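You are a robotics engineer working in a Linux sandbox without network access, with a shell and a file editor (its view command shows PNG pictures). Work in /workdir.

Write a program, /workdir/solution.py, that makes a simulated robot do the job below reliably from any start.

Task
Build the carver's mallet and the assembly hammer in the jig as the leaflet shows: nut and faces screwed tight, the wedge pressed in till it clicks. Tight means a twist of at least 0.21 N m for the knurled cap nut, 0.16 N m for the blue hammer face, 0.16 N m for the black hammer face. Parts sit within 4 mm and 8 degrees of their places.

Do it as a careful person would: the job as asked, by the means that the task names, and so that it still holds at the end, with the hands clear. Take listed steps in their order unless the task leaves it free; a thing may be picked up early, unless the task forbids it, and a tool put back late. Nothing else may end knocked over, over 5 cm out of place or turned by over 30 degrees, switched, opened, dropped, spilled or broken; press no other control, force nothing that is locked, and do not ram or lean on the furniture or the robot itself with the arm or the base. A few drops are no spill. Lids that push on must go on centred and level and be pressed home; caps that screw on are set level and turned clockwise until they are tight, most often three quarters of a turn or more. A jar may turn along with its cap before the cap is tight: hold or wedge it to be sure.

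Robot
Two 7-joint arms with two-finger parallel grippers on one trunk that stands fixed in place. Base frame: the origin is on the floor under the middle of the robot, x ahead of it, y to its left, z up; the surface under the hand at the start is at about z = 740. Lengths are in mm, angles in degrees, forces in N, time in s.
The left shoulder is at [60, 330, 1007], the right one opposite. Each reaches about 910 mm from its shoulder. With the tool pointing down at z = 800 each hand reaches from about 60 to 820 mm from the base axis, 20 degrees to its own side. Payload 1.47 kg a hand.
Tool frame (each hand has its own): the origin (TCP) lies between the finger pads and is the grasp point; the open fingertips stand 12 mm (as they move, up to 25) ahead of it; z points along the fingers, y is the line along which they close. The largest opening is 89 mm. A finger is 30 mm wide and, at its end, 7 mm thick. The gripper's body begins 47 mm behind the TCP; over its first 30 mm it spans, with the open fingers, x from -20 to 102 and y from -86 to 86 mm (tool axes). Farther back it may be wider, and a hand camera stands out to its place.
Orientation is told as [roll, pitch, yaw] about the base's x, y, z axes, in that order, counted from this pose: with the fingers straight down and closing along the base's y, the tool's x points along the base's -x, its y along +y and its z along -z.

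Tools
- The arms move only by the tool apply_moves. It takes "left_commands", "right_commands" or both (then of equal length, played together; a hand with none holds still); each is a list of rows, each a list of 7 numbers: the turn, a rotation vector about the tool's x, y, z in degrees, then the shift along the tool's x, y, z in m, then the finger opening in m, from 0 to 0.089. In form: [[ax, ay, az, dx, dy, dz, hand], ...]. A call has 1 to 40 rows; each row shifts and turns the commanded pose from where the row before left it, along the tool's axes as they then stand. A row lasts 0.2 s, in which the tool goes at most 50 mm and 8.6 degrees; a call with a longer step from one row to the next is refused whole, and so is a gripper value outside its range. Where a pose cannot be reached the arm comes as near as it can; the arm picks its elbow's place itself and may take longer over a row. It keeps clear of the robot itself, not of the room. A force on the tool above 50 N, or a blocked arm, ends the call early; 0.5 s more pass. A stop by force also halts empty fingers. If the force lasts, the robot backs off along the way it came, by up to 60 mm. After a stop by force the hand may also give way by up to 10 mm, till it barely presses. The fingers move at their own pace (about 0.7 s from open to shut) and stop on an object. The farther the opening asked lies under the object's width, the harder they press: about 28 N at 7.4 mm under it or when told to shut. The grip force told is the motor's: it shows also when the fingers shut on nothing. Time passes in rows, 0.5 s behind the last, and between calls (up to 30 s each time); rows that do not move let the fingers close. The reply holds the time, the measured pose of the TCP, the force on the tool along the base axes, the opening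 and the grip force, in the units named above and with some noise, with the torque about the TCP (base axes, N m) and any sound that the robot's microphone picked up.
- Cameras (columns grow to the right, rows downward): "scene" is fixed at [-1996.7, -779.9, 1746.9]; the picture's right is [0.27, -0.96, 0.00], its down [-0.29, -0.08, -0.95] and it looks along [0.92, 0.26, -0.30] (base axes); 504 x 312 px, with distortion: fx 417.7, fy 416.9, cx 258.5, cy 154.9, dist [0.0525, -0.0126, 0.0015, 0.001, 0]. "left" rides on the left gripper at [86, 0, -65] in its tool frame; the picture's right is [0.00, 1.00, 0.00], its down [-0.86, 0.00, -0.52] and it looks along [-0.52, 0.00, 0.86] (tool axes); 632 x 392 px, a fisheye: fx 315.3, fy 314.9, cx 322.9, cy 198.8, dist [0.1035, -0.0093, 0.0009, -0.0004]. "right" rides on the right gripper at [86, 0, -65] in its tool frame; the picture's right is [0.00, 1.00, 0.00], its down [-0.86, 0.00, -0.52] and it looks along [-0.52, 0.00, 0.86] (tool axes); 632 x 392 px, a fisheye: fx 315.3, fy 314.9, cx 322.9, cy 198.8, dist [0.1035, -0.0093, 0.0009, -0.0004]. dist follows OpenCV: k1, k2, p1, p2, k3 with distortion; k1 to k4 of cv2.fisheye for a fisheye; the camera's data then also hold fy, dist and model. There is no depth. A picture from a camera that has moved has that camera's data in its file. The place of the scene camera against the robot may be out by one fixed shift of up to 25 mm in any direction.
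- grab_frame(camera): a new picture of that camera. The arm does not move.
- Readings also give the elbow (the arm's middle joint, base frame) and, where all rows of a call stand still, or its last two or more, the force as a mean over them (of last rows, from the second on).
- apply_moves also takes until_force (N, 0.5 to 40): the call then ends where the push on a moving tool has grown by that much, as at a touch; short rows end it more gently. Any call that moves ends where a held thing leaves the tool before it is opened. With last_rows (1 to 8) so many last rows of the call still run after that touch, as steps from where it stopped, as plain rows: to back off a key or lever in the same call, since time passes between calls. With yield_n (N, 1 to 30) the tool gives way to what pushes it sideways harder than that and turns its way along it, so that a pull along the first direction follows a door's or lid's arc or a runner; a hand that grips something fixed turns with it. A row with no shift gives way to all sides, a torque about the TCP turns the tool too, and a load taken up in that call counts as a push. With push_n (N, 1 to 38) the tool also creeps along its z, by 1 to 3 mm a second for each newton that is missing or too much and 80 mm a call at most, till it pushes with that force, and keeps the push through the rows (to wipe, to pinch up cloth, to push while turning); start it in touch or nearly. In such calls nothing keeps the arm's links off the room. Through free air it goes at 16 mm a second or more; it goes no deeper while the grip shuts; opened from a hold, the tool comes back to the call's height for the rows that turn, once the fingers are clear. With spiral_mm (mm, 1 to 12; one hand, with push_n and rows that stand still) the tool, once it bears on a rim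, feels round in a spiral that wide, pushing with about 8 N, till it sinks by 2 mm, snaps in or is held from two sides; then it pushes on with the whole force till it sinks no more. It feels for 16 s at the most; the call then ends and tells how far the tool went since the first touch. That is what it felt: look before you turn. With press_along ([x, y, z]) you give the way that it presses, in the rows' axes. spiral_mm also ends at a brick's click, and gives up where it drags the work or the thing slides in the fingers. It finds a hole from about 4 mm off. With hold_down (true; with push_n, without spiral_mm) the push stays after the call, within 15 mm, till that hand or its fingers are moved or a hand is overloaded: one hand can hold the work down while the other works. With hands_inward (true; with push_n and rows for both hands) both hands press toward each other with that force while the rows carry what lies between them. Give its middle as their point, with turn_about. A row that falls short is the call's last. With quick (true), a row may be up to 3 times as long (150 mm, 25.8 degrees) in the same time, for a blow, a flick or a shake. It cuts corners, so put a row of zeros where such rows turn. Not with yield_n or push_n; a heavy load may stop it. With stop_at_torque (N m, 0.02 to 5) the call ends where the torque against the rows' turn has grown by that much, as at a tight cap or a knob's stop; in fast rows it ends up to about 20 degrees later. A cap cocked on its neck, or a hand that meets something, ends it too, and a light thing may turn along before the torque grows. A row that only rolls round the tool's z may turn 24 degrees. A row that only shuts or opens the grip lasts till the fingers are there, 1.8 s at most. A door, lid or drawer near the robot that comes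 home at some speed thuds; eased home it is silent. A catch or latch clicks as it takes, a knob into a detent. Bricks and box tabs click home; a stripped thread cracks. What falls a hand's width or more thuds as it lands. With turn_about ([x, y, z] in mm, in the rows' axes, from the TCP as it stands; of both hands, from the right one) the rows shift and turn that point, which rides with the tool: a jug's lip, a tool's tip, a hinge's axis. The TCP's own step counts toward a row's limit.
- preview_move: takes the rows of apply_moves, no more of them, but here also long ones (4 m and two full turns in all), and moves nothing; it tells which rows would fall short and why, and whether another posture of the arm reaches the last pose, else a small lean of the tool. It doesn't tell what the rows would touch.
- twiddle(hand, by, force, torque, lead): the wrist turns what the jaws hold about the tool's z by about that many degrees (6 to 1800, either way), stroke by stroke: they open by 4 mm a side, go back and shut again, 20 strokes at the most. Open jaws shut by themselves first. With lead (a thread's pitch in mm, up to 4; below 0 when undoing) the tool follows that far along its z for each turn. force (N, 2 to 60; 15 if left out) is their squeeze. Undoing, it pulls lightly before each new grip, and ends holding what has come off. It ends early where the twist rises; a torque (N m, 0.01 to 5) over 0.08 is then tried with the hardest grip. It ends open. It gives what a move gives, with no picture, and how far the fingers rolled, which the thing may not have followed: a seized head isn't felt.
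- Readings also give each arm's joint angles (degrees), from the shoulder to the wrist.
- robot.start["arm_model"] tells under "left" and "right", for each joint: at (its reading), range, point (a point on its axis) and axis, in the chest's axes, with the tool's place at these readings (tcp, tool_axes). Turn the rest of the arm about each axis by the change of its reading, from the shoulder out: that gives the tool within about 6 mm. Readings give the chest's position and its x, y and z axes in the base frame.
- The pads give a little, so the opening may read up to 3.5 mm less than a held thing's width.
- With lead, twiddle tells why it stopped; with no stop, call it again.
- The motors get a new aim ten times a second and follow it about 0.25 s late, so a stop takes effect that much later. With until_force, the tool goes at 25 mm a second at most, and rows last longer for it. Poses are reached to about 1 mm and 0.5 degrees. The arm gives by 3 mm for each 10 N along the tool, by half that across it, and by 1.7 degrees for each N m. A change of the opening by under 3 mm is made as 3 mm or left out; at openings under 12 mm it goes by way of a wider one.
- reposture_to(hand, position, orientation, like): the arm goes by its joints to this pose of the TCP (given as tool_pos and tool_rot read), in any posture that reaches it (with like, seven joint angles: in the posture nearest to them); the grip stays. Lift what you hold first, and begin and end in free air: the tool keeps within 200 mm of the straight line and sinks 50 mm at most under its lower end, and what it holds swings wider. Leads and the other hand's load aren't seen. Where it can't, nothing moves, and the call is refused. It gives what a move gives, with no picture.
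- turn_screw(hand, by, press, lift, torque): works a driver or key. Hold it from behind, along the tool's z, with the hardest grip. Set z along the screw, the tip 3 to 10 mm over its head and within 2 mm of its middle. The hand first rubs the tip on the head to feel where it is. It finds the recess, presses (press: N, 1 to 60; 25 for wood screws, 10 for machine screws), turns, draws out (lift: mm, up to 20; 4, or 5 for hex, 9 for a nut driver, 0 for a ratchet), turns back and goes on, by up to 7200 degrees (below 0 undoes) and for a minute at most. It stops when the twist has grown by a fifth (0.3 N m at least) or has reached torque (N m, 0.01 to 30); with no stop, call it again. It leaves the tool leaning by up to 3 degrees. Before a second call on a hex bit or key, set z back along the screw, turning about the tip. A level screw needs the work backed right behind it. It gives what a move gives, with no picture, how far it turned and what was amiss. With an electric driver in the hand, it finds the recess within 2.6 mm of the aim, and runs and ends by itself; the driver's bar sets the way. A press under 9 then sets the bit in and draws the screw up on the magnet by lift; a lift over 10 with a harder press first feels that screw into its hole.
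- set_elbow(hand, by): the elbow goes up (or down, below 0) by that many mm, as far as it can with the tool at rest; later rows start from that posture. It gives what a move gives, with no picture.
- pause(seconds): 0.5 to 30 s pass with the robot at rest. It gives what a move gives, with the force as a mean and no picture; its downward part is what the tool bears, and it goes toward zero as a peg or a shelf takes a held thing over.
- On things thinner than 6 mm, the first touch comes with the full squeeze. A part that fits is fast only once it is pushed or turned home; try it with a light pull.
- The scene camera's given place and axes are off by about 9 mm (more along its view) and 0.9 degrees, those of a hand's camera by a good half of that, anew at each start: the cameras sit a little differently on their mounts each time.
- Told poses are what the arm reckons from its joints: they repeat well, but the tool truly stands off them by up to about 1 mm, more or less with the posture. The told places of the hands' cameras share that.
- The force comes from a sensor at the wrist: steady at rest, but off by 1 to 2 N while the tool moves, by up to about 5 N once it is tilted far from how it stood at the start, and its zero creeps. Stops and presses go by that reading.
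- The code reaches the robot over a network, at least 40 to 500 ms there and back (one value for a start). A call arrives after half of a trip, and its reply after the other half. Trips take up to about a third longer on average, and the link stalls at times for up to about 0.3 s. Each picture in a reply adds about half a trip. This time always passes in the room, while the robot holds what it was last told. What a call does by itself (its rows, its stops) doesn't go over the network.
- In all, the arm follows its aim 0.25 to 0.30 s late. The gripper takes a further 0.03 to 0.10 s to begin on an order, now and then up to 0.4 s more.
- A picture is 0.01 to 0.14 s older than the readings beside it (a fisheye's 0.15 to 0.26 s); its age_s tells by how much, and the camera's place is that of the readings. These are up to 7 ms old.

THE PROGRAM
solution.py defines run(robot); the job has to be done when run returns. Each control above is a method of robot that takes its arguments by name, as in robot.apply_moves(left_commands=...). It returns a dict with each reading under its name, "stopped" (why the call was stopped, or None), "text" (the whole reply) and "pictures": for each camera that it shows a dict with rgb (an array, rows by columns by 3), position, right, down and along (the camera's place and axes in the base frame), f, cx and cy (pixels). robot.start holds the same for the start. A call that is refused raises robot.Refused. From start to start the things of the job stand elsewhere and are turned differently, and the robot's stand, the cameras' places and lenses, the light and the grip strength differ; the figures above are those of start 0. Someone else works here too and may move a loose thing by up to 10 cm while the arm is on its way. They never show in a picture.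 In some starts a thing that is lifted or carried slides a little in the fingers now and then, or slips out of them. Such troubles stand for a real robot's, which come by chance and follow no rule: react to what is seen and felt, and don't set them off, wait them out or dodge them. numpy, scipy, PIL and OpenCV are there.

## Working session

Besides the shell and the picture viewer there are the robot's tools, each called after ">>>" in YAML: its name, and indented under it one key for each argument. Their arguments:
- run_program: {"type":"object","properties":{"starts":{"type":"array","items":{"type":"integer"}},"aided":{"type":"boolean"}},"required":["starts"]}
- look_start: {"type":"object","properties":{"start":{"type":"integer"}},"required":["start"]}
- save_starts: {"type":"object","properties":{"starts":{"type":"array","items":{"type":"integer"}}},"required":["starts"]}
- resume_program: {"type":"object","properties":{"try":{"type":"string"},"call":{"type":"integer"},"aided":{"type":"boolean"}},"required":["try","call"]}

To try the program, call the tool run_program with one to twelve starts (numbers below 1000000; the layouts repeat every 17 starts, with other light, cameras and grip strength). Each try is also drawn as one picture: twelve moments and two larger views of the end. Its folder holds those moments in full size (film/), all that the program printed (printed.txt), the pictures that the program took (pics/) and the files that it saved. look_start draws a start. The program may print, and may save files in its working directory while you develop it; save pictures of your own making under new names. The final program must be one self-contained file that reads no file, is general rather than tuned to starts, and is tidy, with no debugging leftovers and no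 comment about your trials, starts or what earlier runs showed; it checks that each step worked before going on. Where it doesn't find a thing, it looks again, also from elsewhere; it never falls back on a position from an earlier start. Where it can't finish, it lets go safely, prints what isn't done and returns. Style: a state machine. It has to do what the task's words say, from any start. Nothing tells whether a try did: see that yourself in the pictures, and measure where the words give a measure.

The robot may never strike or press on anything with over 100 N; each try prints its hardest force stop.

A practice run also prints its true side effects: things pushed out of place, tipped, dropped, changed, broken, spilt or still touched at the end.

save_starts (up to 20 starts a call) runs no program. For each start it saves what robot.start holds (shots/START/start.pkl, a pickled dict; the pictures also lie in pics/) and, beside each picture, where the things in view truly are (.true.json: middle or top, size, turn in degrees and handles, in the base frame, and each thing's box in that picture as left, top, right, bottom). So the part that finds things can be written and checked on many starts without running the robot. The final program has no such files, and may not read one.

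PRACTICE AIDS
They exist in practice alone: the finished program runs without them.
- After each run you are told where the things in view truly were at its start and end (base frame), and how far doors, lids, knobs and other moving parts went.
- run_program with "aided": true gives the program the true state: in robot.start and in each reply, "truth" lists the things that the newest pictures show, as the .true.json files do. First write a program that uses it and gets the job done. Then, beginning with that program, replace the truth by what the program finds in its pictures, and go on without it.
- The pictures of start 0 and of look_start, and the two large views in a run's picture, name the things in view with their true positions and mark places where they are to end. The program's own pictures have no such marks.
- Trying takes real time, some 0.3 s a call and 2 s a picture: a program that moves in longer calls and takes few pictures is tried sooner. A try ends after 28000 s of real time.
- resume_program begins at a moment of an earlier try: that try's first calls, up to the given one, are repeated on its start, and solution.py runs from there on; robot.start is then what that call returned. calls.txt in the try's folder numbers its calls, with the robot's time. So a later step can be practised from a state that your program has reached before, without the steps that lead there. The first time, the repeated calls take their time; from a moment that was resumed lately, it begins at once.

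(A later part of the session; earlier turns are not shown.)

```bash
cd /workdir && cat src/20_view.py src/60_things.py
```

```text
# ----------------------------------------------------------------- cameras

def fingertip(opening):
    """How far the fingertips stand ahead of the TCP: they swing on 55 mm links."""
    return np.sqrt(55.0 ** 2 - (opening / 2 - 8.9) ** 2) - 30.0


def finger_shape(opening):
    shape, tip = Shape(), fingertip(opening)
    for side in (-1, 1):
        for inner, outer, front, back in ((0, 8, 0, 25), (0, 16, 25, 45), (-6, 42, 45, 70)):
            near, far = sorted((side * (opening / 2 + inner), side * (opening / 2 + outer)))
            shape.add_box((-15.5, near, tip - back), (15.5, far, tip - front), edges=False)
    return shape


class Camera:
    """A hand's fisheye, with corrections to the mount and lens that the robot tells."""

    DOUBT = np.array([4, 4, 4, 0.6, 0.6, 0.6, 1.0, 1.0, 1.0])

    def __init__(self, picture, tool):
        told = shift(*picture["position"])
        axes = np.array([picture["right"], picture["down"], picture["along"]]).T
        told[:3, :3] = Rotation.from_matrix(axes).as_matrix()
        self.told_mount = inverse(tool) @ told
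        self.focal = np.array([picture["f"], picture["fy"]])
        self.centre = np.array([picture["cx"], picture["cy"]])
        self.distortion = np.r_[1.0, picture["dist"]][::-1]
        self.correction = np.zeros(len(self.DOUBT))

    @property
    def mount(self):
        return self.told_mount @ nudge(self.correction)

    def pixels(self, points):
        radius = np.hypot(points[..., 0], points[..., 1]) + 1e-9
        theta = np.arctan2(radius, points[..., 2])
        scale = theta * np.polyval(self.distortion, np.minimum(theta, 1.5) ** 2) / radius
        focal, centre = self.focal + self.correction[6], self.centre + self.correction[7:9]
        return points[..., :2] * scale[..., None] * focal + centre


def sample(image, pixels, outside=0):
    flat = pixels.reshape(len(pixels), -1, 2).astype(np.float32)
    values = cv2.remap(image, flat, None, cv2.INTER_LINEAR, borderValue=[outside] * 4)
    return values.reshape(pixels.shape[:-1] + image.shape[2:])


class View:
    """One picture of a hand's camera, taken at rest."""

    def __init__(self, camera, rgb, tool, opening):
        self.camera, self.tool = camera, tool
        self.rgb = cv2.GaussianBlur(np.asarray(rgb, np.float32), (0, 0), 0.7)
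        self.noise = 0.3 + np.median(length(np.diff(self.rgb, axis=1)))
        self.fingers = finger_shape(opening)

    @cached_property
    def tints(self):
        """Brightness, redness and blueness of each pixel, less those of the mat, the least red wide area."""
        red, green, blue = np.log(self.rgb + 12).transpose(2, 0, 1)
        tints = np.dstack([(red + green + blue) / 3, red - green, blue - green])
        some = tints[::3, ::3].reshape(-1, 3)
        return tints - np.median(some[abs(some[:, 1] - np.percentile(some[:, 1], 14)) < 0.05], axis=0)

    @property
    def pose(self):
        return self.tool @ self.camera.mount

    def pixels(self, points):
        return self.camera.pixels(carry(inverse(self.pose), points))

    def window(self, margin):
        """A mask of the pixels that lie clear of the fingers."""
        mask = np.zeros(self.rgb.shape[:2], np.uint8)
        mask[5:-5, 5:-5] = 1
        for centre, half, _ in self.fingers.bulk:
            corners = self.pixels(carry(self.tool @ centre, CORNERS * (half + margin)))
            cv2.fillConvexPoly(mask, cv2.convexHull(corners.astype(np.int32)), 0)
        return mask

    def shows(self, points, others=()):
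        """Which points lie in the picture, with neither the fingers nor the other (shape, pose) before them."""
        pixels, eye = self.pixels(points), place(self.pose)
        seen = np.all((pixels > 4) & (pixels < np.array(self.rgb.shape[1::-1]) - 5), axis=-1)
        for shape, pose in [(self.fingers, self.tool), *others]:
            back = inverse(pose)
            seen[seen] = ~shape.screens(carry(back, points[seen]), carry(back, eye))
        return seen

    def trace(self, shape, pose, others=()):
        """The visible outline of a shape: its points, their pixels, the normals there, and weights."""
        points, tangents, weights = shape.outline(place(inverse(pose) @ self.pose))
        seen = self.shows(carry(pose, points), others)
        points, tangents = points[seen], tangents[seen]
        pixels = self.pixels(carry(pose, points))
        way = unit(self.pixels(carry(pose, points + 0.1 * tangents)) - pixels)
        return points, pixels, way[:, ::-1] * (1, -1), weights[seen]

    def nearest_edges(self, pixels, normals, reach):
        """For each pixel the distance along its normal to the likeliest edge, and how clear that is."""
        steps = np.arange(-np.ceil(reach) - 1.5, np.ceil(reach) + 1.6, 0.5)
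        line = pixels[:, None] + steps[:, None] * normals[:, None]
        aside = (normals[:, ::-1] * (1, -1))[:, None]
        before, middle, after = (sample(self.rgb, line + k * aside) for k in (-1.3, 0, 1.3))
        colour = (before + middle + after) / 3
        slope = length(colour[:, 2:] - colour[:, :-2])
        askew = length(after - before)[:, 2:-2] / 2.6
        left, top, right, steps = slope[:, :-2], slope[:, 1:-1], slope[:, 2:], steps[2:-2]
        peak = (top >= left) & (top > right) & (top > 1.5 * askew)
        clear = peak * np.clip(top / self.noise - 1.0, 0, None)
        best = np.argmax(np.sqrt(clear) * np.exp(-(steps / reach) ** 2), axis=1)
        left, top, right, clear = (a[np.arange(len(best)), best] for a in (left, top, right, clear))
        offsets = steps[best] + 0.25 * (left - right) / np.minimum(left - 2 * top + right, -1e-6)
        return np.where(clear > 0, offsets, 0.0), clear / (clear + 1.0)


@dataclass
class Match:
    """Outline points of a shape and the picture's edges that they belong on."""
    view: View
    points: np.ndarray
    targets: np.ndarray
    normals: np.ndarray
    weights: np.ndarray
    clear: np.ndarray

    def gaps(self, pose):
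        return dot(self.view.pixels(carry(pose, self.points)) - self.targets, self.normals)

    def support(self, pose):
        return np.sum(self.weights * np.minimum(2 * self.clear, 1) * np.exp(-(self.gaps(pose) / 1.3) ** 2))


def match_outline(view, shape, pose, reach, others=()):
    points, pixels, normals, weights = view.trace(shape, pose, others)
    if len(points) < 8:
        return None
    offsets, clear = view.nearest_edges(pixels, normals, reach)
    return Match(view, points, pixels + offsets[:, None] * normals, normals, weights, clear)


def fit(views, shape, pose, doubt, reaches=(5, 3, 2), others=(), frame=None, cameras=(), settled=None):
    """Moves a shape, and corrects the given cameras, till its outline lies on the pictures' edges.

    Doubt: how far it may shift along and turn about the axes of the frame. Settled: matches known beforehand.
    Returns the pose and the share of the outline that the pictures bear out.
    """
    frame = shift(*place(pose)) if frame is None else frame
    start = inverse(frame) @ pose
    doubt = np.concatenate([doubt] + [camera.DOUBT for camera in cameras])
    state = np.concatenate([np.zeros(6)] + [camera.correction for camera in cameras])
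    free = np.flatnonzero(doubt)

    def adopt(values):
        for camera, correction in zip(cameras, values[6:].reshape(-1, len(Camera.DOUBT))):
            camera.correction = correction.copy()
        return frame @ nudge(values) @ start

    def gaps(values):
        trial = adopt(values)
        return np.concatenate([match.gaps(trial) for match in matches])

    for reach in reaches:
        matches = settled or list(filter(None, (match_outline(view, shape, pose, reach, others) for view in views)))
        if not matches:
            return pose, 0.0
        now = gaps(state)
        slopes = np.array([gaps(state + 0.01 * way) - now for way in np.eye(len(state))[free]]).T / 0.01
        trust, step = np.concatenate([match.weights * match.clear for match in matches]), np.zeros(len(free))
        for scale in (reach, reach / 2, reach / 3):
            weighted = slopes.T * trust / (1 + ((now + slopes @ step) / scale) ** 2)
            step = -np.linalg.solve(weighted @ slopes + np.diag(doubt[free] ** -2.0),
                                    weighted @ now + state[free] / doubt[free] ** 2)
        state[free] += step
        pose = adopt(state)
    return pose, sum(match.support(pose) for match in matches) / sum(match.weights.sum() for match in matches)


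# -------------------------------------------------------- things of the job

@dataclass(eq=False)
class Grip:
    """A way to hold a part: the tool's pose in the part's frame, and the point of the pads that bears."""
    pose: np.ndarray
    width: float
    point: np.ndarray
    cost: float


def pinch(width, height, depth, tilt, cost=0.0, yaw=0.0, lying=False):
    """Pads on the part's axis at that height, with the fingertips reaching that deep towards the table."""
    lean = tilt - 90 * np.sign(tilt) if lying else tilt
    inset = depth / (abs(np.sin(np.radians(lean))) + np.cos(np.radians(lean)))
    point = np.array([-np.sign(lean) * max(15 - inset, 0), 0, fingertip(width) - inset])
    return Grip(shift(z=height) @ aimed(yaw, tilt) @ shift(*-point), width, point, cost)


@dataclass(eq=False)
class Seat:
    """A part's place on another thing, the length of its way in, and the twist that makes it tight."""
    base: "Thing"
    pose: np.ndarray
    travel: float
    twist: float = 0.0
    clicks: bool = False


@dataclass(eq=False)
class Thing:
    """Something on the table.

    tint: its brightness, redness and blueness against the mat, then how far each may stray.
    folds: in how many turns about its z it looks the same.
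    lies: its pose over the point of the table where it lies.
    level: the height of its outline as seen from above.
    """
    name: str
    shape: Shape
    tint: tuple
    folds: int
    lies: np.ndarray
    level: float
    seat: Seat = None
    grips: list = None
    blue_end: np.ndarray = None
    pose: np.ndarray = None

    def middle(self, pose):
        corners = self.shape.corners()
        return carry(pose, (corners.min(axis=0) + corners.max(axis=0)) / 2)

    def folds_from_above(self, pose):
        return self.folds if abs(pose[2, 2]) > 0.9 else 1

    def alike(self, pose):
        return [pose @ turn(Z, 360 * k / self.folds) for k in range(self.folds)]

    def turned_like(self, pose, model):
        """Of the poses that come to the same as the first, the one nearest to the model."""
        between = inverse(pose) @ model
        angle = heading((between[0, 0] + between[1, 1], between[1, 0] - between[0, 1]))
        return pose @ turn(Z, angle if self.folds == ROUND else round(angle * self.folds / 360) * 360 / self.folds)

    def refit(self, views, pose, reaches):
        """Fits the thing where it lies."""
        doubt = (5, 5, 0, 0, 0, 0 if self.folds_from_above(pose) == ROUND else 10)
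        return fit(views, self.shape, pose, doubt, reaches, frame=shift(*self.middle(pose)))

    def right_way_round(self, views, pose):
        if self.blue_end is None:
            return True
        ends = carry(pose, [self.blue_end, self.blue_end * (1, -1, 1)])
        blueness = sum(sample(view.tints, view.pixels(ends))[..., 2].mean(axis=1) for view in views)
        return blueness[0] > blueness[1]


ROUND = 24
UPRIGHT = np.eye(4)
METAL = None
MAT = (0.0, 0.0, 0.0, 0.70, 0.07, 0.08)
PAPER = (0.85, 0.20, 0.15, 0.40, 0.12, 0.15)
WOOD = (0.40, 0.43, -0.25, 0.30, 0.12, 0.15)
BLACK = (-0.55, 0.24, 0.15, 0.35, 0.10, 0.10)
BLUE = (0.0, -0.22, 0.66, 0.35, 0.18, 0.22)
BROWN = (-0.30, 0.47, -0.02, 0.30, 0.14, 0.13)
CREAM = (0.60, 0.31, -0.08, 0.30, 0.10, 0.12)
ORANGE = (0.14, 0.61, -0.42, 0.33, 0.13, 0.21)
RED = (-0.12, 0.95, -0.05, 0.35, 0.30, 0.18)
YELLOW = (0.40, 0.38, -0.58, 0.30, 0.10, 0.20)

# Name, height, radius at the top and at the bottom, tint.
RINGS = (("brass cone", 14, 21.5, 14.3, METAL), ("brown ring", 12, 23.5, 23.5, BROWN),
         ("cream ring", 18, 25, 25, CREAM), ("red ring", 10, 26, 26, RED), ("yellow ring", 18, 27, 27, YELLOW),
         ("black ring", 10, 28, 28, BLACK), ("orange ring", 16, 29, 29, ORANGE), ("brass disc", 8, 26, 26, METAL))
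# How far the tool leans when it threads a part on, and how unwelcome that is: at 45 degrees the spindle
# passes between the gripper and its camera.
LEANS = ((45, 0.0), (38, 1.5), (55, 3.0), (25, 9.0), (0, 9.0))


def lying(height, middle):
    return shift(-middle, 0, height) @ turn(Y, 90)


def make_parts(jig):
    """The parts in the order of the leaflet."""
    def handle_grips(width, height):
        return [pinch(width, height, 13, tilt, cost, lying=True)
                for tilt, cost in ((-55, 0.0), (-65, 0.5), (-45, 2.0), (-75, 2.0), (-90, 3.0), (90, 4.0))]

    mallet = Thing("mallet handle", mallet_handle_shape(), ORANGE, ROUND, lying(30, MALLET_END / 2), 32,
                   Seat(jig, shift(*MALLET_SOCKET, PLATE_TOP), SOCKET_TOP - PLATE_TOP), handle_grips(27, 94))
    hammer = Thing("hammer handle", hammer_handle_shape(), BROWN, 2, lying(27, HAMMER_END / 2), 32,
                   Seat(jig, shift(*HAMMER_SOCKET, PLATE_TOP), SOCKET_TOP - PLATE_TOP), handle_grips(26.5, 115))
    parts, level = [mallet, hammer], MALLET_SHOULDER
    for name, height, top, bottom, tint in RINGS:
        shape = ring_shape(height, (top, top), (bottom, bottom), rounding=0.0 if tint is METAL else 1.0)
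        hold = height / 2 if top == bottom else height - 2
        grips = [pinch(2 * top, hold, hold - 1.5, tilt, cost) for tilt, cost in LEANS]
        seat = Seat(mallet, shift(z=level), MALLET_END - level)
        parts.append(Thing(name, shape, tint, ROUND, UPRIGHT, height, seat, grips))
        level += height
    nut = Thing("cap nut", nut_shape(), METAL, ROUND, UPRIGHT, 12,
                Seat(mallet, shift(z=level), MALLET_END - level, twist=0.21),
                [pinch(31.6, 8, 5, tilt, cost) for tilt, cost in ((0, 0.0), (25, 1.0), (45, 2.0))])
    collar = Thing("collar", ring_shape(12, (13.6, 18.9), (11.7, 16.7), (9.1, 12.5), 2.8), METAL, 2, UPRIGHT, 12,
                   Seat(hammer, shift(z=HAMMER_SHOULDER), HAMMER_END - HAMMER_SHOULDER),
                   [pinch(width, 10, 8.5, tilt, cost + extra, yaw)
                    for width, yaw, extra in ((27.2, 90, 0.0), (37.8, 0, 1.0)) for tilt, cost in LEANS])
    head = Thing("hammer head", head_shape(), CREAM, 1, UPRIGHT, 32,
                 Seat(hammer, shift(z=HAMMER_SHOULDER + 12), HAMMER_END - HAMMER_SHOULDER - 12),
                 [pinch(50.5, HEAD_AXIS, 16, tilt, tilt / 30, yaw) for yaw in (90, -90) for tilt in (0, 25, 45)],
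                 blue_end=np.array([(x, y, 43) for x in (-9, 0, 9) for y in (-35, -38)]))
    wedge = Thing("wedge", wedge_shape(), RED, 2, lying(7, 16.5), 10,
                  Seat(hammer, shift(z=HAMMER_END - BLADE), BLADE, clicks=True),
                  [pinch(31.8, height, 5.5, tilt, cost, lying=True)
                   for height, tilt, cost in ((31, -45, 0.0), (29, -35, 1.0), (34.5, -60, 1.5), (34.5, 90, 3.0), (26, 120, 9.0))])
    parts += [nut, collar, head, wedge]
    for name, tint, end in (("black face", BLACK, 1), ("blue face", BLUE, -1)):
        seat = Seat(head, shift(0, end * HEAD_END, HEAD_AXIS) @ turn(X, -90 * end), STUD_END - HEAD_END, twist=0.16)
        grips = [pinch(45.8, 13, 10, tilt, cost) for tilt, cost in ((0, 0.0), (25, 2.0), (45, 4.0))]
        parts.append(Thing(name, face_shape(), tint, ROUND, UPRIGHT, 18, seat, grips))
    return parts
```

```bash
cd /workdir && cat src/65_find.py src/70_bench.py
```

```text
# ------------------------------------------------------------ finding things

class Chart:
    """The table from straight above, as some views show it."""

    CELL = 2.0

    def __init__(self, views, table, low=(180, -720), high=(980, 680)):
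        self.views, self.table = views, table
        axes = [np.arange(start, end, self.CELL, dtype=np.float32) for start, end in zip(low, high)]
        self.cells = np.dstack(np.meshgrid(*axes, table, indexing="ij"))
        self.layers = {}
        self.unclaimed = np.ones(self.cells.shape[:2], np.float32)

    def layer(self, level):
        """Each view's tints at that height over the table, and how much each view counts there."""
        if level not in self.layers:
            coarse, size = self.cells[2::5, 2::5] + level * Z, self.cells.shape[1::-1]
            tints, weights = [], []
            for view in self.views:
                pixels = cv2.resize(view.pixels(coarse).astype(np.float32), size)
                sight = place(view.pose) - coarse
                merit = (unit(sight)[..., 2] ** 4 * (300 / length(sight)) ** 2).astype(np.float32)
                tints.append(sample(view.tints, pixels))
                weights.append(sample(view.window(3.0), pixels) * cv2.resize(merit, size))
            self.layers = {level: (tints, weights / (np.sum(weights, axis=0) + 0.01))}
        return self.layers[level]

    def likeness(self, tint, level):
        """How well the table matches a tint at that height. Bare metal takes any colour but the mat's."""
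        if tint is METAL:
            return np.sum(self.layer(level)[1], axis=0) - self.likeness(MAT, level)
        middle, spread = np.reshape(tint, (2, 3))
        total = 0
        for tints, weight in zip(*self.layer(level)):
            off = cv2.transform(tints, np.c_[np.diag(1 / spread), -middle / spread])
            total += weight / (1 + np.square(cv2.transform(off * off, np.ones((1, 3))) / 1.5))
        return total

    def stencil(self, shape, pose):
        """Positive where the shape covers the table, negative round it."""
        corners = carry(pose, shape.corners())
        count = int(np.max(length(corners[:, :2])) / self.CELL) + 5
        steps = np.arange(-count, count + 1) * self.CELL
        heights = np.linspace(1, min(np.max(corners[:, 2]), 50) - 1, 7)
        points = np.stack(np.meshgrid(steps, steps, heights, indexing="ij"), axis=-1)
        inside = np.any(shape.depth(carry(inverse(pose), points)) > -0.3, axis=2).astype(np.float32)
        rim = cv2.dilate(inside, cv2.getStructuringElement(cv2.MORPH_ELLIPSE, (9, 9))) - inside
        return inside / inside.sum() - 0.9 * rim / rim.sum()

    def peaks(self, likeness, stencil, yaws, count):
        """The (score, spot on the table) at which the turned stencil matches best."""
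        middle = (len(stencil) // 2,) * 2
        turned = (cv2.warpAffine(stencil, cv2.getRotationMatrix2D(middle, float(yaw), 1), stencil.shape)
                  for yaw in yaws)
        scores = np.array([cv2.filter2D(likeness, -1, each, borderType=cv2.BORDER_CONSTANT) for each in turned])
        best, found = scores.max(axis=0) * self.unclaimed, []
        floor = max(0.12, 0.4 * best.max())
        while len(found) < count and best.max() > floor:
            i, j = np.unravel_index(np.argmax(best), best.shape)
            found.append((best[i, j], shift(*self.cells[i, j]) @ turn(Z, yaws[np.argmax(scores[:, i, j])])))
            cv2.circle(best, (int(j), int(i)), 15, 0, -1)
        return found

    def best_views(self, point, count):
        def merit(view):
            sight = place(view.pose) - point
            return np.mean(view.shows(point + 20 * CORNERS * (1, 1, 0))) * sight[2] / length(sight) ** 2
        return sorted(self.views, key=merit)[-count:]

    def claim(self, shape, pose):
        """Keeps later searches off the place of a thing."""
        corners = (carry(pose, shape.corners()) - self.cells[0, 0])[:, 1::-1] / self.CELL
        cv2.fillConvexPoly(self.unclaimed, cv2.convexHull(corners.astype(np.int32)), 0)

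    def sightings(self, thing):
        """The likeliest (merit, pose) of a thing: by its colour and outline from above, then by its edges."""
        stencil, found = self.stencil(thing.shape, thing.lies), []
        folds = thing.folds_from_above(thing.lies)
        yaws = np.arange(0, 360 / folds, 15 if len(stencil) < 60 else 6)
        likeness = self.likeness(thing.tint, thing.level)
        for score, spot in self.peaks(likeness, stencil, yaws, 6 if thing.tint is METAL else 2):
            views = self.best_views(place(spot), 3)
            for yaw in (0, 180) if folds == 1 else (0,):
                pose, support = thing.refit(views, spot @ turn(Z, yaw) @ thing.lies, (6, 4, 2.5, 2))
                found.append((support * np.sqrt(score) * thing.right_way_round(views, pose), pose))
        return found

    def find(self, things):
        """The poses of those things that the chart shows, by thing. Coloured things claim their places first."""
        poses = {}
        for metal in (False, True):
            group = sorted((thing for thing in things if (thing.tint is METAL) == metal), key=lambda thing: thing.level)
            sightings = [(merit, pose, thing) for thing in group for merit, pose in self.sightings(thing)]
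            for merit, pose, thing in sorted(sightings, key=lambda sighting: -sighting[0]):
                cell = (thing.middle(pose) - self.cells[0, 0])[None, None, 1::-1] / self.CELL
                if merit > 0.3 and thing not in poses and sample(self.unclaimed, cell).item() > 0.5:
                    poses[thing] = pose
                    self.claim(thing.shape, pose)
        return poses

    def mat(self):
        """Points of the table well inside the mat's edge."""
        green = (self.likeness(MAT, 0) > 0.6).astype(np.uint8)
        outlines, _ = cv2.findContours(green, cv2.RETR_EXTERNAL, cv2.CHAIN_APPROX_SIMPLE)
        edge = cv2.convexHull(max(outlines, key=cv2.contourArea))
        inner = cv2.erode(cv2.fillConvexPoly(0 * green, edge, 1), np.ones((61, 61)), borderValue=0)
        return self.cells[::10, ::10][inner[::10, ::10] > 0]

    def jig(self, thing):
        """Roughly the pose of the jig, which faces the robot; or None."""
        likeness = self.likeness(thing.tint, thing.level) / 2 + self.likeness(METAL, thing.level) / 2
        for score, spot in self.peaks(likeness, self.stencil(thing.shape, thing.lies), np.arange(-40, 41, 2), 1):
            if score > 0.4:
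                return spot
        return None

    def leaflet(self, thing):
        """The leaflet's pose by its lower edge, with paper behind it and mat before and beside it; or None."""
        x, y = np.mgrid[-130:131, -130:131] * self.CELL
        behind = (x > 0) & (x < 24)
        paper, before = behind & (abs(y) < 212), (x < 0) & (x > -16) & (abs(y) < 212)
        ends, beside = paper & (abs(y) > 180), behind & (abs(y) > 216) & (abs(y) < 250)
        stencil = sum(share * patch / patch.sum()
                      for share, patch in ((0.3, paper), (-0.3, before), (0.2, ends), (-0.2, beside)))
        likeness = self.likeness(thing.tint, thing.level) - self.likeness(MAT, thing.level)
        found = []
        for score, spot in self.peaks(likeness, stencil, np.arange(-30, 31, 2), 3):
            pose, support = fit(self.views, thing.shape, spot, (8, 15, 0, 0, 0, 3), (12, 8, 5, 3))
            found.append((score * (support + 0.5), pose))
        merit, pose = max(found, key=lambda sighting: sighting[0], default=(0, None))
        return pose if merit > 0.2 else None


def calibrate(views, jig, guess):
    """Corrects the camera of these views by the jig; returns the jig's pose and how well it fits."""
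    def match_alone(view):
        best, support = guess, 0.0
        for offset in sorted(itertools.product(range(-24, 25, 12), repeat=2), key=length):
            if support < 0.84:
                trial = fit([view], jig, shift(*offset) @ guess, (10, 10, 8, 1, 1, 2), (12, 8, 5, 3, 2))
                best, support = max((best, support), trial, key=lambda result: result[1])
        return match_outline(view, jig, best, 2) if support > 0.75 else None

    matches = list(filter(None, (match_alone(view) for view in views if len(view.trace(jig, guess)[0]) > 250)))
    if len(matches) < 3:
        return guess, 0.0
    views, doubt = [match.view for match in matches], (10, 10, 3, 0.1, 0.1, 2)
    pose, _ = fit(views, jig, guess, doubt, (30, 6), cameras=[views[0].camera], settled=matches)
    return fit(views, jig, pose, doubt, (2, 1.5), cameras=[views[0].camera])


# ---------------------------------------------------------------- planning

@dataclass
class Reach:
    """How an arm gets at a part in a pose: from where it hovers, in which posture, and how wide open.

    stroke: how far the hand can turn the part at one go. short: how far before its seat the hand has to let go.
    """
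    cost: float
    pose: np.ndarray
    hover: np.ndarray
    posture: np.ndarray
    opening: float
    stroke: float = 0.0
    short: float = 0.0


@dataclass
class Errand:
    """One arm takes a part and brings it to its seat, or to a place on the table that is easier to reach."""
    part: Thing
    arm: Arm
    grip: Grip
    fetch: Reach
    bring: Reach
    to_seat: bool


class Bench:
    """What is where, and how the arms can move it."""

    HOVER, BACK_OFF = 55.0, 55.0
    FAIR_COST = 13.0

    def __init__(self, arms):
        self.arms = arms
        self.table = 740.0
        self.jig = Thing("jig", jig_shape(), WOOD, 1, UPRIGHT, PLATE_TOP)
        self.leaflet = Thing("leaflet", leaflet_shape(), PAPER, 1, UPRIGHT, 6)
        self.block = Thing("slotted block", block_shape(), WOOD, 2, UPRIGHT, 24)
        self.parts = make_parts(self.jig)
        self.done = []
        self.rests = []
        self.bare = np.zeros((0, 3))

    @property
    def to_do(self):
        return [part for part in self.parts if part not in self.done]

    def seat_pose(self, part):
        base = part.seat.base
        return (self.seat_pose(base) if base in self.to_do else base.pose) @ part.seat.pose

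    def room(self, without=None, at_its_turn=False):
        """The room without one part: as it is now, or as it will be when that part's turn has come."""
        built = self.to_do[:self.to_do.index(without)] if at_its_turn else ()
        things = [(thing.shape, self.seat_pose(thing) if thing in built else thing.pose)
                  for thing in (self.jig, self.leaflet, self.block, *self.parts) if thing is not without]
        things = [(shape, pose) for shape, pose in things if pose is not None]
        unseen = Shape()
        unseen.add_box((-300, -500, -100), (175, 500, 20), edges=False)
        if not len(self.bare):
            unseen.add_box((175, -700, 0), (1000, 700, 55), edges=False)
        if self.leaflet.pose is None:
            unseen.add_box((760, -700, 0), (1000, 700, 270), edges=False)
        return Room(self.table, [*things, *self.rests, (unseen, shift(z=self.table))])

    def shift_tool(self, handle, pose):
        """Notes a handle's new pose, and with it that of all that sits on it."""
        handle.pose = pose
        for part in self.done:
            if part.seat.base is handle:
                self.shift_tool(part, pose @ part.seat.pose)

    def reach_on_table(self, arm, part, grip, pose, room):
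        found = []
        for alike in part.alike(pose):
            tool = alike @ grip.pose
            if abs(tool[2, 1]) > 0.1 or tool[2, 2] > -0.4:
                continue
            hover = moved(tool, self.HOVER * Z)
            for spare, cost in ((22, 0.0), (10, 1.5)):
                route = arm.route([hover, blend(hover, tool, 0.6), tool], grip.width + spare, room)
                if route:
                    found.append(Reach(route[0] + cost, alike, hover, route[1][0], grip.width + spare))
                    break
        return min(found, key=lambda reach: reach.cost + abs(reach.posture[6]) / 150, default=None)

    def reach_at_seat(self, arm, part, grip, room):
        seat, opening, found = part.seat, grip.width + 10, []
        if seat.twist:
            choices = [(stroke, 0, 150 / stroke) for stroke in (200, 120, 80, 50)]
        else:
            choices = [(0, short, short / 10) for short in (0, 11, 25, 45, 62) if short <= seat.travel - 8]
        for stroke, short, cost in choices:
            for alike in part.alike(self.seat_pose(part)):
                way_in = [alike @ shift(z=rise) @ grip.pose for rise in np.linspace(seat.travel + 32, short, 4)]
                way_in += [alike @ turn(Z, -angle) @ grip.pose for angle in np.arange(stroke, 0, -20)[::-1]]
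                route = arm.route([*way_in, way_in[-1] @ shift(z=-self.BACK_OFF)], opening, room)
                if route:
                    posture = route[1][0]
                    total = route[0] + cost + abs(route[1][:, 6].mean()) / 150
                    found.append(Reach(total, alike, way_in[0], posture, opening, stroke, short))
            if found:
                return min(found, key=lambda reach: reach.cost)
        return None

    def stays_in_reach(self, part):
        room = self.room(part, at_its_turn=True)
        return any(self.reach_on_table(arm, part, grip, part.pose, room) for grip in part.grips for arm in self.arms)

    def spare_places(self, part):
        """Poses on the bare mat, those first that are roomy and near the middle of both arms' reach."""
        gaps = self.room(part).gaps(np.c_[self.bare + 5 * Z, np.zeros(len(self.bare))])
        off_middle = sum(abs(length((self.bare - arm.chain.shoulder)[:, :2]) - 520) for arm in self.arms)
        merit = np.where(gaps > 42, np.minimum(gaps, 65) - 0.1 * off_middle, -np.inf)
        for _ in range(8):
            if np.isfinite(np.max(merit)):
                spot = self.bare[np.argmax(merit)]
                merit[length(self.bare - spot) < 90] = -np.inf
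                for yaw in np.arange(0, 360 / part.folds_from_above(part.lies), 45):
                    yield shift(*spot) @ turn(Z, yaw) @ part.lies

    def errand(self, part):
        """The next errand that gets a part towards its seat."""
        now, later = self.room(part), self.room(part, at_its_turn=True)
        side = np.sign(place(inverse(self.jig.pose) @ self.seat_pose(part) @ shift(z=100))[1])
        holds = sorted(((grip.cost + 1.5 * (arm.side != side), arm, grip) for arm in self.arms for grip in part.grips),
                       key=lambda hold: hold[0])

        def on_table(pose, room):
            return cache(lambda arm, grip: self.reach_on_table(arm, part, grip, pose, room))

        def cheapest(source, target, limit):
            best = None
            for cost, arm, grip in holds:
                fetch = cost < limit - 1 and source(arm, grip)
                bring = fetch and cost + fetch.cost < limit and target(arm, grip)
                if bring and cost + fetch.cost + bring.cost < limit:
                    best, limit = Errand(part, arm, grip, fetch, bring, target is seat), cost + fetch.cost + bring.cost
            return best

        here, seat = on_table(part.pose, now), cache(lambda arm, grip: self.reach_at_seat(arm, part, grip, later))
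        for limit in (self.FAIR_COST, np.inf):
            errand = part is self.to_do[0] and cheapest(here, seat, limit)
            for pose in () if errand else self.spare_places(part):
                errand = errand or (cheapest(on_table(pose, later), seat, limit)
                                    and cheapest(here, on_table(pose, now), np.inf))
            if errand:
                return errand
        raise Setback(f"no hand can bring the {part.name} to its place")
```

```bash
cd /workdir && cat src/80_job.py dev.py mk.py mock.py tplan.py; cat runs/008_start4/log.txt | tail -60
```

```text
# --------------------------------------------------------------------- job

class Job:
    """The state machine: each state is a method that returns the next one."""

    SURVEY_POSES = ((440, 420, 10), (600, 420, 38), (600, 130, 38), (440, 130, 10))
    JIG_VIEWS = (((0, 55), (40, 55), (-40, 55), (0, 40)), ((100, 0), (70, 15)), ((-100, 0), (-70, 15)))

    def __init__(self, robot):
        link = Link(robot)
        self.arms = left, right = [Arm(link, hand) for hand in HANDS]
        left.other, right.other = right, left
        self.first_views = {arm: View(arm.camera, robot.start["pictures"][arm.hand]["rgb"], arm.pose, arm.opening)
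                            for arm in self.arms}
        self.bench = Bench(self.arms)
        self.errand = None

    def run(self):
        state = self.survey
        while state:
            state = state()

    def park(self, arm):
        arm.travel(arm.home, self.bench.room())

    def look_from(self, arm, poses):
        """A list with the view from the first of these poses that the arm can take; empty if there is none."""
        room = self.bench.room()
        for pose in poses:
            route = arm.route([pose], arm.opening, room)
            if route and room.clearance(arm.balls(route[1]))[0] > 15:
                self.park(arm.other)
                arm.travel(route[1][0], room)
                return [arm.look()]
        return []

    def scan(self, arm):
        poses = [shift(x, y * arm.side, self.bench.table + 300) @ aimed(0, tilt) for x, y, tilt in self.SURVEY_POSES]
        return [view for pose in poses for view in self.look_from(arm, [pose, moved(pose, 50 * Z)])]

    # ---- states

    def survey(self):
        """Finds the jig, sets each camera right by it, and finds all the rest."""
        bench, views, jigs = self.bench, {}, {}
        for arm in self.arms:
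            views[arm] = self.scan(arm)
            chart = Chart(views[arm], bench.table)
            if bench.leaflet.pose is None:
                bench.leaflet.pose = chart.leaflet(bench.leaflet)
            bench.jig.pose = chart.jig(bench.jig)
            if bench.jig.pose is None:
                raise Setback("the jig is not in sight")
            middle = place(bench.jig.pose)
            ahead = heading(middle - arm.chain.shoulder)
            for choices in self.JIG_VIEWS:
                views[arm] += self.look_from(arm, [arm.facing(middle, 250, ahead + yaw, tilt) for yaw, tilt in choices])
            views[arm].append(self.first_views[arm])
            jigs[arm], support = calibrate(views[arm], bench.jig.shape, bench.jig.pose)
            note("calibrated", arm.hand, place(jigs[arm]), rotvec(jigs[arm]), support, arm.camera.correction)
            if support < 0.7:
                raise Setback(f"the {arm.hand} camera does not make out the jig")
        bench.jig.pose = blend(*jigs.values(), 0.5)
        bench.table = bench.jig.pose[2, 3]
        for arm in self.arms:
            arm.offset = place(jigs[arm]) - place(bench.jig.pose)
            for view in views[arm]:
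                view.tool = moved(view.tool, -arm.offset)
        chart = Chart(sum(views.values(), []), bench.table)
        for thing in (bench.jig, bench.leaflet):
            chart.claim(thing.shape, thing.pose)
        for thing, pose in chart.find([bench.block, *bench.parts]).items():
            thing.pose = pose
        bench.bare = chart.mat()
        bench.rests = [(rest_shape(), shift(*place(part.pose)[:2], bench.table) @ turn(Z, heading(part.pose[:3, 2])))
                       for part in bench.parts[:2]]
        return self.choose

    def choose(self):
        bench = self.bench
        if not bench.to_do:
            return self.finish
        walled_in = [] if bench.done else [part for part in bench.to_do if not bench.stays_in_reach(part)]
        self.errand = bench.errand((walled_in or bench.to_do)[0])
        return self.approach

    def approach(self):
        arm, part, fetch = self.errand.arm, self.errand.part, self.errand.fetch
        self.park(arm.other)
        arm.travel(fetch.posture, self.bench.room())
        view = arm.look(fetch.opening)
        pose, support = part.refit([view], part.pose, (8, 5, 3, 2))
        note("seen", place(pose) - place(part.pose), support)
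        part.pose = pose
        return self.take

    def take(self):
        arm, part, grip, fetch = self.errand.arm, self.errand.part, self.errand.grip, self.errand.fetch
        pose = part.turned_like(part.pose, fetch.pose)
        tool = pose @ grip.pose
        if arm.glide(moved(tool, 45 * Z), tool, speed=25, until_force=6)["stopped"]:
            if length(place(arm.pose) - place(tool)) > 3:
                raise Setback(f"the fingers met something on the way to the {part.name}")
            arm.glide(moved(arm.pose, 1.5 * Z))
        arm.grip(grip.width - 10)
        self.check_hold()
        arm.load, arm.load_pose = part, inverse(arm.pose) @ pose
        note("load", place(arm.load_pose @ grip.pose), rotvec(arm.load_pose @ grip.pose))
        arm.load_pose = moved(inverse(grip.pose), place(arm.load_pose @ grip.pose) * (1, 0, 1))
        arm.glide(moved(arm.pose, self.bench.HOVER * Z))
        return self.bring

    def check_hold(self):
        if not -5 < self.errand.arm.opening - self.errand.grip.width < 3:
            raise Setback(f"the {self.errand.part.name} is not in the fingers")

    def bring(self):
        arm, part, grip, bring = self.errand.arm, self.errand.part, self.errand.grip, self.errand.bring
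        arm.travel(bring.posture, self.bench.room(part))
        view = arm.look()
        self.check_hold()
        pose, support = fit([view], part.shape, arm.pose @ arm.load_pose, (2, 0.3, 2, 0.5, 2, 0.5), (8, 5, 3, 2),
                            frame=arm.pose @ shift(*grip.point))
        d = inverse(arm.pose @ arm.load_pose) @ pose
        note("in hand", place(d), rotvec(d), support)
        return self.insert if self.errand.to_seat else self.put_down

    def put_down(self):
        arm, part = self.errand.arm, self.errand.part
        tool = self.errand.bring.pose @ inverse(arm.load_pose)
        arm.glide(moved(tool, 40 * Z), moved(tool, -1.5 * Z), speed=25, until_force=3)
        part.pose = self.errand.bring.pose
        arm.grip(self.errand.bring.opening)
        arm.load = None
        arm.glide(moved(arm.pose, self.bench.HOVER * Z))
        return self.choose

    def insert(self):
        arm, part, bring = self.errand.arm, self.errand.part, self.errand.bring
        seat = part.turned_like(self.bench.seat_pose(part), arm.pose @ arm.load_pose)
        above, home = (seat @ shift(z=rise) @ inverse(arm.load_pose) for rise in (part.seat.travel + 8, bring.short or -6))
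        arm.glide(above, home, speed=25, until_force=5)
        left = place(inverse(seat) @ arm.pose @ arm.load_pose)
        note("left to go", left)
        if part.seat.twist:
            return self.screw
        if left[2] > bring.short + 4:
            raise Setback(f"the {part.name} does not go in")
        return self.let_go

    def let_go(self):
        arm, part = self.errand.arm, self.errand.part
        arm.grip(self.errand.bring.opening)
        arm.load = None
        part.pose = self.bench.seat_pose(part)
        self.bench.done.append(part)
        arm.glide(arm.pose @ shift(z=-self.bench.BACK_OFF))
        arm.look()
        return self.choose

    def screw(self):
        return None

    def finish(self):
        for arm in self.arms:
            self.park(arm)


def run(robot):
    Job(robot).run()


# ---- development harness
import pickle, base64, time, traceback, zlib
np.set_printoptions(precision=2, suppress=True, linewidth=200)
LOGF = None; CALLS = [0]; VIEWS = []; STATES = {}; JOB = []
def note(*a):
    if LOGF: print('   #', *[round(float(x), 3) if isinstance(x, (float, np.floating)) else x for x in a], file=LOGF, flush=True)
def all_things(b): return (b.jig, b.leaflet, b.block, *b.parts)
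def snap(job):
    b = job.bench
    return dict(poses={t.name: t.pose for t in all_things(b)}, done=[p.name for p in b.done], rests=[p for s, p in b.rests], bare=b.bare.astype(np.float16), table=b.table,
                arms=[(a.camera.correction, a.offset, a.asked, a.load and a.load.name, a.load_pose) for a in job.arms])
def restore(job, s):
    b = job.bench; by = {t.name: t for t in all_things(b)}
    for k, p in s['poses'].items(): by[k].pose = p
    b.done = [by[k] for k in s['done']]; b.rests = [(rest_shape(), p) for p in s['rests']]; b.bare = s['bare'].astype(float); b.table = s['table']
    if len(b.bare): b.bare[:, 2] = b.table
    for a, (c, o, k, l, lp) in zip(job.arms, s['arms']): a.camera.correction, a.offset, a.asked, a.load, a.load_pose = c, o, k, by.get(l), lp
class Spy:
    def __init__(s, robot): s.robot = robot; s.start = robot.start; s.Refused = robot.Refused; s.last = robot.start
    def __getattr__(s, name):
        def f(**k):
            CALLS[0] += 1
            try: r = getattr(s.robot, name)(**k)
            except s.Refused as e: print(CALLS[0], name, 'REFUSED', e, file=LOGF, flush=True); raise
            h = k.get('hand') or k.get('camera') or next((x for x in HANDS if x + '_commands' in k), None) or s.__dict__.get('h', 'left'); s.h = h
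            if name == 'grab_frame':
                a = JOB[0].arms[HANDS.index(h)]
                VIEWS.append(dict(call=CALLS[0], hand=h, rgb=r['pictures'][h]['rgb'], tool=a.pose, opening=a.opening, truth=r.get('truth'), state=snap(JOB[0]), tag=s.__dict__.get('tag')))
                print(CALLS[0], 'pic', h, 'view', len(VIEWS) - 1, file=LOGF, flush=True); return r
            known = tuple(x + ':' for x in r)
            extra = [l for l in r['text'].split('\n') if not l.startswith(('time', 'left_', 'right_', 'chest'))]
            rows = k.get(h + '_commands')
            print(CALLS[0], r['time'], name[:5], h[0], len(rows) if rows else '', {a: b for a, b in k.items() if 'comm' not in a and a not in ('hand', 'position', 'orientation', 'like', 'seconds', 'turn_about', 'press_along')} or '',
                  r[h + '_tool_pos'], 'F', r[h + '_contact_force'], 'M', r[h + '_moment'], 'o', r[h + '_opening'], r[h + '_grasp_force'], ' '.join(extra)[:400], file=LOGF, flush=True)
            return r
        return f
def run(robot):
    global LOGF
    LOGF = open('log.txt', 'w'); spy = Spy(robot)
    if RESUME:
        start, state = pickle.loads(zlib.decompress(base64.b64decode(RESUME)))
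        for p in start['pictures'].values(): p['rgb'] = np.zeros((392, 632, 3), np.uint8)
        spy.start = start
    first = {**spy.start, 'pictures': {h: {k: v for k, v in spy.start['pictures'][h].items() if k != 'rgb'} for h in HANDS}}
    job = Job(spy); JOB[:] = [job]
    def traced(name, f):
        def g():
            e = job.errand; spy.tag = (name, e and e.part.name)
            print('==', name, '' if name in ('choose', 'survey') or not e else '%s %s tilt %.0f' % (e.part.name, e.arm.hand, angle_between(e.grip.pose[:3, 2], -Z)), 'after call', CALLS[0], 'cpu %.0f' % time.process_time(), file=LOGF, flush=True)
            if name == 'choose':
                STATES[CALLS[0]] = snap(job)
                if STOP and STOP in [p.name for p in job.bench.done]: return None
            try: return f()
            except Setback as s: note('SETBACK', s); raise
        return g
    src = list(vars(Job))
    for name in src[src.index('survey'):]:
        if callable(getattr(job, name)) and not name.startswith('_') and getattr(Job, name).__code__.co_argcount == 1 and name not in ('check_hold',): setattr(job, name, traced(name, getattr(job, name)))
    if RESUME:
        restore(job, state); job.arms[0].link.reply = robot.start; job.survey = job.choose; CALLS[0] = CALL0
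    try: job.run()
    except Exception: traceback.print_exc(file=LOGF); print('EXC', traceback.format_exc()[-200:])
    finally: LOGF.flush(); pickle.dump((first, STATES, VIEWS), open('dump.pkl', 'wb'))
# mk.py [--stop part] [--resume rundir call] [--with extra.py]  -> dev build of solution.py
import sys,glob,pickle,base64,zlib
a=sys.argv[1:];stop=a[a.index('--stop')+1] if '--stop' in a else None;res=None;c0=0
if '--resume' in a:
    i=a.index('--resume');first,states,_=pickle.load(open(f'runs/{a[i+1]}/dump.pkl','rb'));c0=int(a[i+2])
    first.pop('truth',None);res=base64.b64encode(zlib.compress(pickle.dumps((first,states[c0])))).decode()
s=''.join(open(f).read() for f in sorted(glob.glob('src/*.py')))+open('dev.py').read()+f'STOP={stop!r}\nCALL0={c0}\nRESUME={res!r}\n'
if '--with' in a:s+=open(a[a.index('--with')+1]).read()
compile(s,'solution.py','exec');open('solution.py','w').write(s)
# kinematic stand-in for the robot, to catch slips of the pen before a run
class Mock:
    class Refused(Exception):pass
    def __init__(s,n):
        s.start=pickle.load(open(f'shots/{n}/start.pkl','rb'));s.r=dict(s.start);s.ch={h:Chain(s.start,h) for h in HANDS};s.r['stopped']=None;s.r['text']=''
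    def out(s,dt):s.r['time']+=dt;return dict(s.r)
    def pause(s,seconds):return s.out(seconds)
    def grab_frame(s,camera):return {'pictures':s.start['pictures'],'truth':[]}
    def reposture_to(s,hand,position,orientation,like):
        dt=1+abs(np.array(like)-s.r[hand+'_joint angles']).max()/50
        s.r[hand+'_tool_pos']=position;s.r[hand+'_tool_rot']=orientation;s.r[hand+'_joint angles']=like;return s.out(dt)
exec(open('sv.py').read());exec(open('mock.py').read())
import sys
LAY=pickle.load(open('layouts.pkl','rb'))
def setup(n):
    link=Link(Mock(n));arms=[Arm(link,h) for h in HANDS];arms[0].other,arms[1].other=arms[::-1]
    b=Bench(arms)
    for t in (b.jig,b.leaflet,b.block,*b.parts):t.pose=LAY[n][t.name]
    b.rests=[(rest_shape(),shift(*place(p.pose)[:2],740)@turn(Z,heading(p.pose[:3,2]))) for p in b.parts[:2]]
    J=place(b.jig.pose);b.bare=np.array([(x,y,740) for x in np.arange(J[0]-200,900,20) for y in np.arange(J[1]-560,J[1]+560,20)])
    return link,arms,b
if __name__=='__main__':
  for n in map(int,sys.argv[1:]):
    link,arms,b=setup(n);o=[];t0=time.time()
    for p in b.parts[2:]:
        if not b.stays_in_reach(p):
            try:e=b.errand(p);p.pose=e.bring.pose;o.append('STAGE %s %s%d %s'%(p.name,e.arm.hand,angle_between(e.grip.pose[:3,2],-Z)+.5,place(p.pose)))
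            except Setback:o.append('**STAGE FAIL '+p.name)
    for p in b.parts:
        for k in range(3):
            t1=time.time()
            try:e=b.errand(p)
            except Setback as s:o.append('**'+p.name+' FAIL**');break
            o.append('%s:%s%d/%.0f%s%s%s'%(p.name.split()[-1 if 'ring' not in p.name else 0][:4],e.arm.hand[0],angle_between(e.grip.pose[:3,2],-Z)+.5,e.fetch.cost+e.bring.cost,'s%d'%e.bring.stroke if e.bring.stroke else '-%d'%e.bring.short if e.bring.short else '','' if e.to_seat else ' RELAY','(%.0fs)'%(time.time()-t1) if time.time()-t1>3 else ''))
            p.pose=e.bring.pose
            if e.to_seat:break
        p.pose=p.seat.base.pose@p.seat.pose;b.done.append(p)
    print(n,'%.0fs'%(time.time()-t0),' '.join(o))
   # calibrated right [569.94   0.32 740.76] [-0.05  0.13  0.08] 0.906 [ 1.4  -0.57 -3.09  0.3   0.43  0.39  0.38  0.19 -0.46]
== choose  after call 48 cpu 10
== approach mallet handle left tilt 55 after call 48 cpu 10
49 76.5 repos r   [329.5, -520.2, 1100.3] F [-0.1, 0.2, 0.3] M [-0.03, -0.01, -0.01] o 88.8 0.1 
50 80.4 repos l   [502.8, 179.2, 841.5] F [0.1, 0.1, -0.1] M [-0.04, 0.02, 0.02] o 88.8 0.0 
51 81.6 apply l 1  [502.8, 179.4, 841.5] F [-0.1, 0.1, 0.0] M [-0.03, 0.0, 0.02] o 48.9 0.0 left joints allow a turn about the tool's z of: [50.0, -360.0]
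52 pic left view 14
   # seen [-0.2  -0.14  0.  ] 0.905
== take mallet handle left tilt 55 after call 52 cpu 10
53 84.7 apply l 12 {'until_force': 6} [503.7, 179.7, 786.5] F [-0.1, 0.2, -0.1] M [-0.04, -0.01, 0.02] o 48.9 0.1 left joints allow a turn about the tool's z of: [50.0, -360.0]
54 85.8 apply l 1  [503.7, 179.7, 786.6] F [-0.1, 0.0, 0.3] M [-0.04, -0.03, 0.02] o 27.6 26.6 left joints allow a turn about the tool's z of: [50.0, -360.0]
   # load [ 0.67 -0.22  0.42] [ 0.12  0.   -0.03]
55 87.0 apply l 3  [502.9, 179.6, 841.0] F [-0.1, 0.0, -0.7] M [-0.02, -0.02, 0.0] o 27.6 26.4 left joints allow a turn about the tool's z of: [50.0, -360.0]
== bring mallet handle left tilt 55 after call 55 cpu 10
56 91.0 repos l   [330.2, 519.8, 1100.1] F [-0.1, -0.1, -0.9] M [0.01, -0.03, 0.01] o 27.6 26.8 
57 93.5 repos l   [624.4, 84.6, 923.2] F [-0.8, 0.4, -0.3] M [0.02, -0.06, 0.03] o 27.6 26.2 
58 94.5 pause l   [623.9, 85.5, 923.2] F [-0.8, 0.4, -0.3] M [0.0, -0.06, 0.03] o 27.6 26.3 
59 pic left view 15
   # in hand [ 0.31 -0.18  0.58] [-0.03 -0.44 -0.  ] 0.798
== insert mallet handle left tilt 55 after call 59 cpu 11
60 98.8 apply l 17 {'until_force': 5} [623.9, 85.8, 850.7] F [0.7, -0.1, 0.9] M [-0.01, -0.14, 0.03] o 27.2 26.3 left joints allow a turn about the tool's z of: [280.0, -120.0] stopped in row 17 (left hand): the force on the tool changed by as much as was asked; the commanded pose now lies on the row's line, as far along as the tool got
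   # left to go [0.04 0.17 0.81]
== let_go mallet handle left tilt 55 after call 60 cpu 11
61 99.8 apply l 1  [623.6, 85.6, 850.4] F [-0.9, 0.4, 0.5] M [0.02, -0.07, 0.02] o 37.2 0.1 left joints allow a turn about the tool's z of: [280.0, -120.0]
62 101.0 apply l 3  [634.9, 128.5, 882.3] F [-0.7, 0.4, 0.8] M [0.04, -0.08, 0.02] o 37.2 0.0 left joints allow a turn about the tool's z of: [280.0, -120.0]
63 102.0 pause l   [635.0, 128.6, 882.2] F [-0.7, 0.2, 0.8] M [0.05, -0.08, 0.01] o 37.2 0.0 
64 pic left view 16
== choose  after call 64 cpu 11
== approach hammer handle right tilt 55 after call 64 cpu 11
65 104.5 repos l   [328.8, 519.9, 1100.4] F [-0.4, -0.3, -0.3] M [0.03, -0.07, 0.01] o 37.2 0.1 
66 108.5 repos r   [552.6, -185.1, 838.7] F [-0.4, 0.0, -1.0] M [0.0, 0.0, 0.01] o 88.8 0.1 
67 109.7 apply r 1  [552.6, -185.2, 838.8] F [-0.4, 0.0, -1.0] M [0.0, 0.0, 0.0] o 48.9 0.0 right joints allow a turn about the tool's z of: [360.0, -20.0]
68 pic right view 17
   # seen [0.29 0.23 0.  ] 0.854
== take hammer handle right tilt 55 after call 68 cpu 11
69 113.0 apply r 13 {'until_force': 6} [552.7, -184.8, 783.3] F [-0.3, 0.2, -0.8] M [-0.03, -0.01, 0.02] o 48.9 0.1 right joints allow a turn about the tool's z of: [360.0, -20.0]
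70 114.3 apply r 1  [552.6, -184.8, 783.2] F [-0.3, 0.1, -0.8] M [-0.02, -0.02, 0.01] o 26.0 26.6 right joints allow a turn about the tool's z of: [360.0, -20.0]
   # load [ 0.11 -0.24 -0.53] [ 0.02  0.1  -0.03]
71 115.5 apply r 3  [552.5, -185.2, 838.8] F [-0.4, -0.1, -1.8] M [-0.01, -0.01, 0.0] o 26.0 25.8 right joints allow a turn about the tool's z of: [360.0, -20.0]
== bring hammer handle right tilt 55 after call 71 cpu 11
72 reposture_to REFUSED it found no way there; nothing moved
   # SETBACK reposture_to was refused: it found no way there; nothing moved
Traceback (most recent call last):
  File "solution.py", line 1572, in run
    try: job.run()
         ~~~~~~~^^
  File "solution.py", line 1360, in run
    state = state()
  File "solution.py", line 1564, in g
    try: return f()
                ~^^
  File "solution.py", line 1458, in bring
    arm.travel(bring.posture, self.bench.room(part))
    ~~~~~~~~~~^^^^^^^^^^^^^^^^^^^^^^^^^^^^^^^^^^^^^^
  File "solution.py", line 878, in travel
    reply = self.link.call("reposture_to", hand=self.hand, position=place(pose).tolist(),
  File "solution.py", line 722, in call
    raise Setback(f"{control} was refused: {refusal}") from None
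<run_path>.Setback: reposture_to was refused: it found no way there; nothing moved
```

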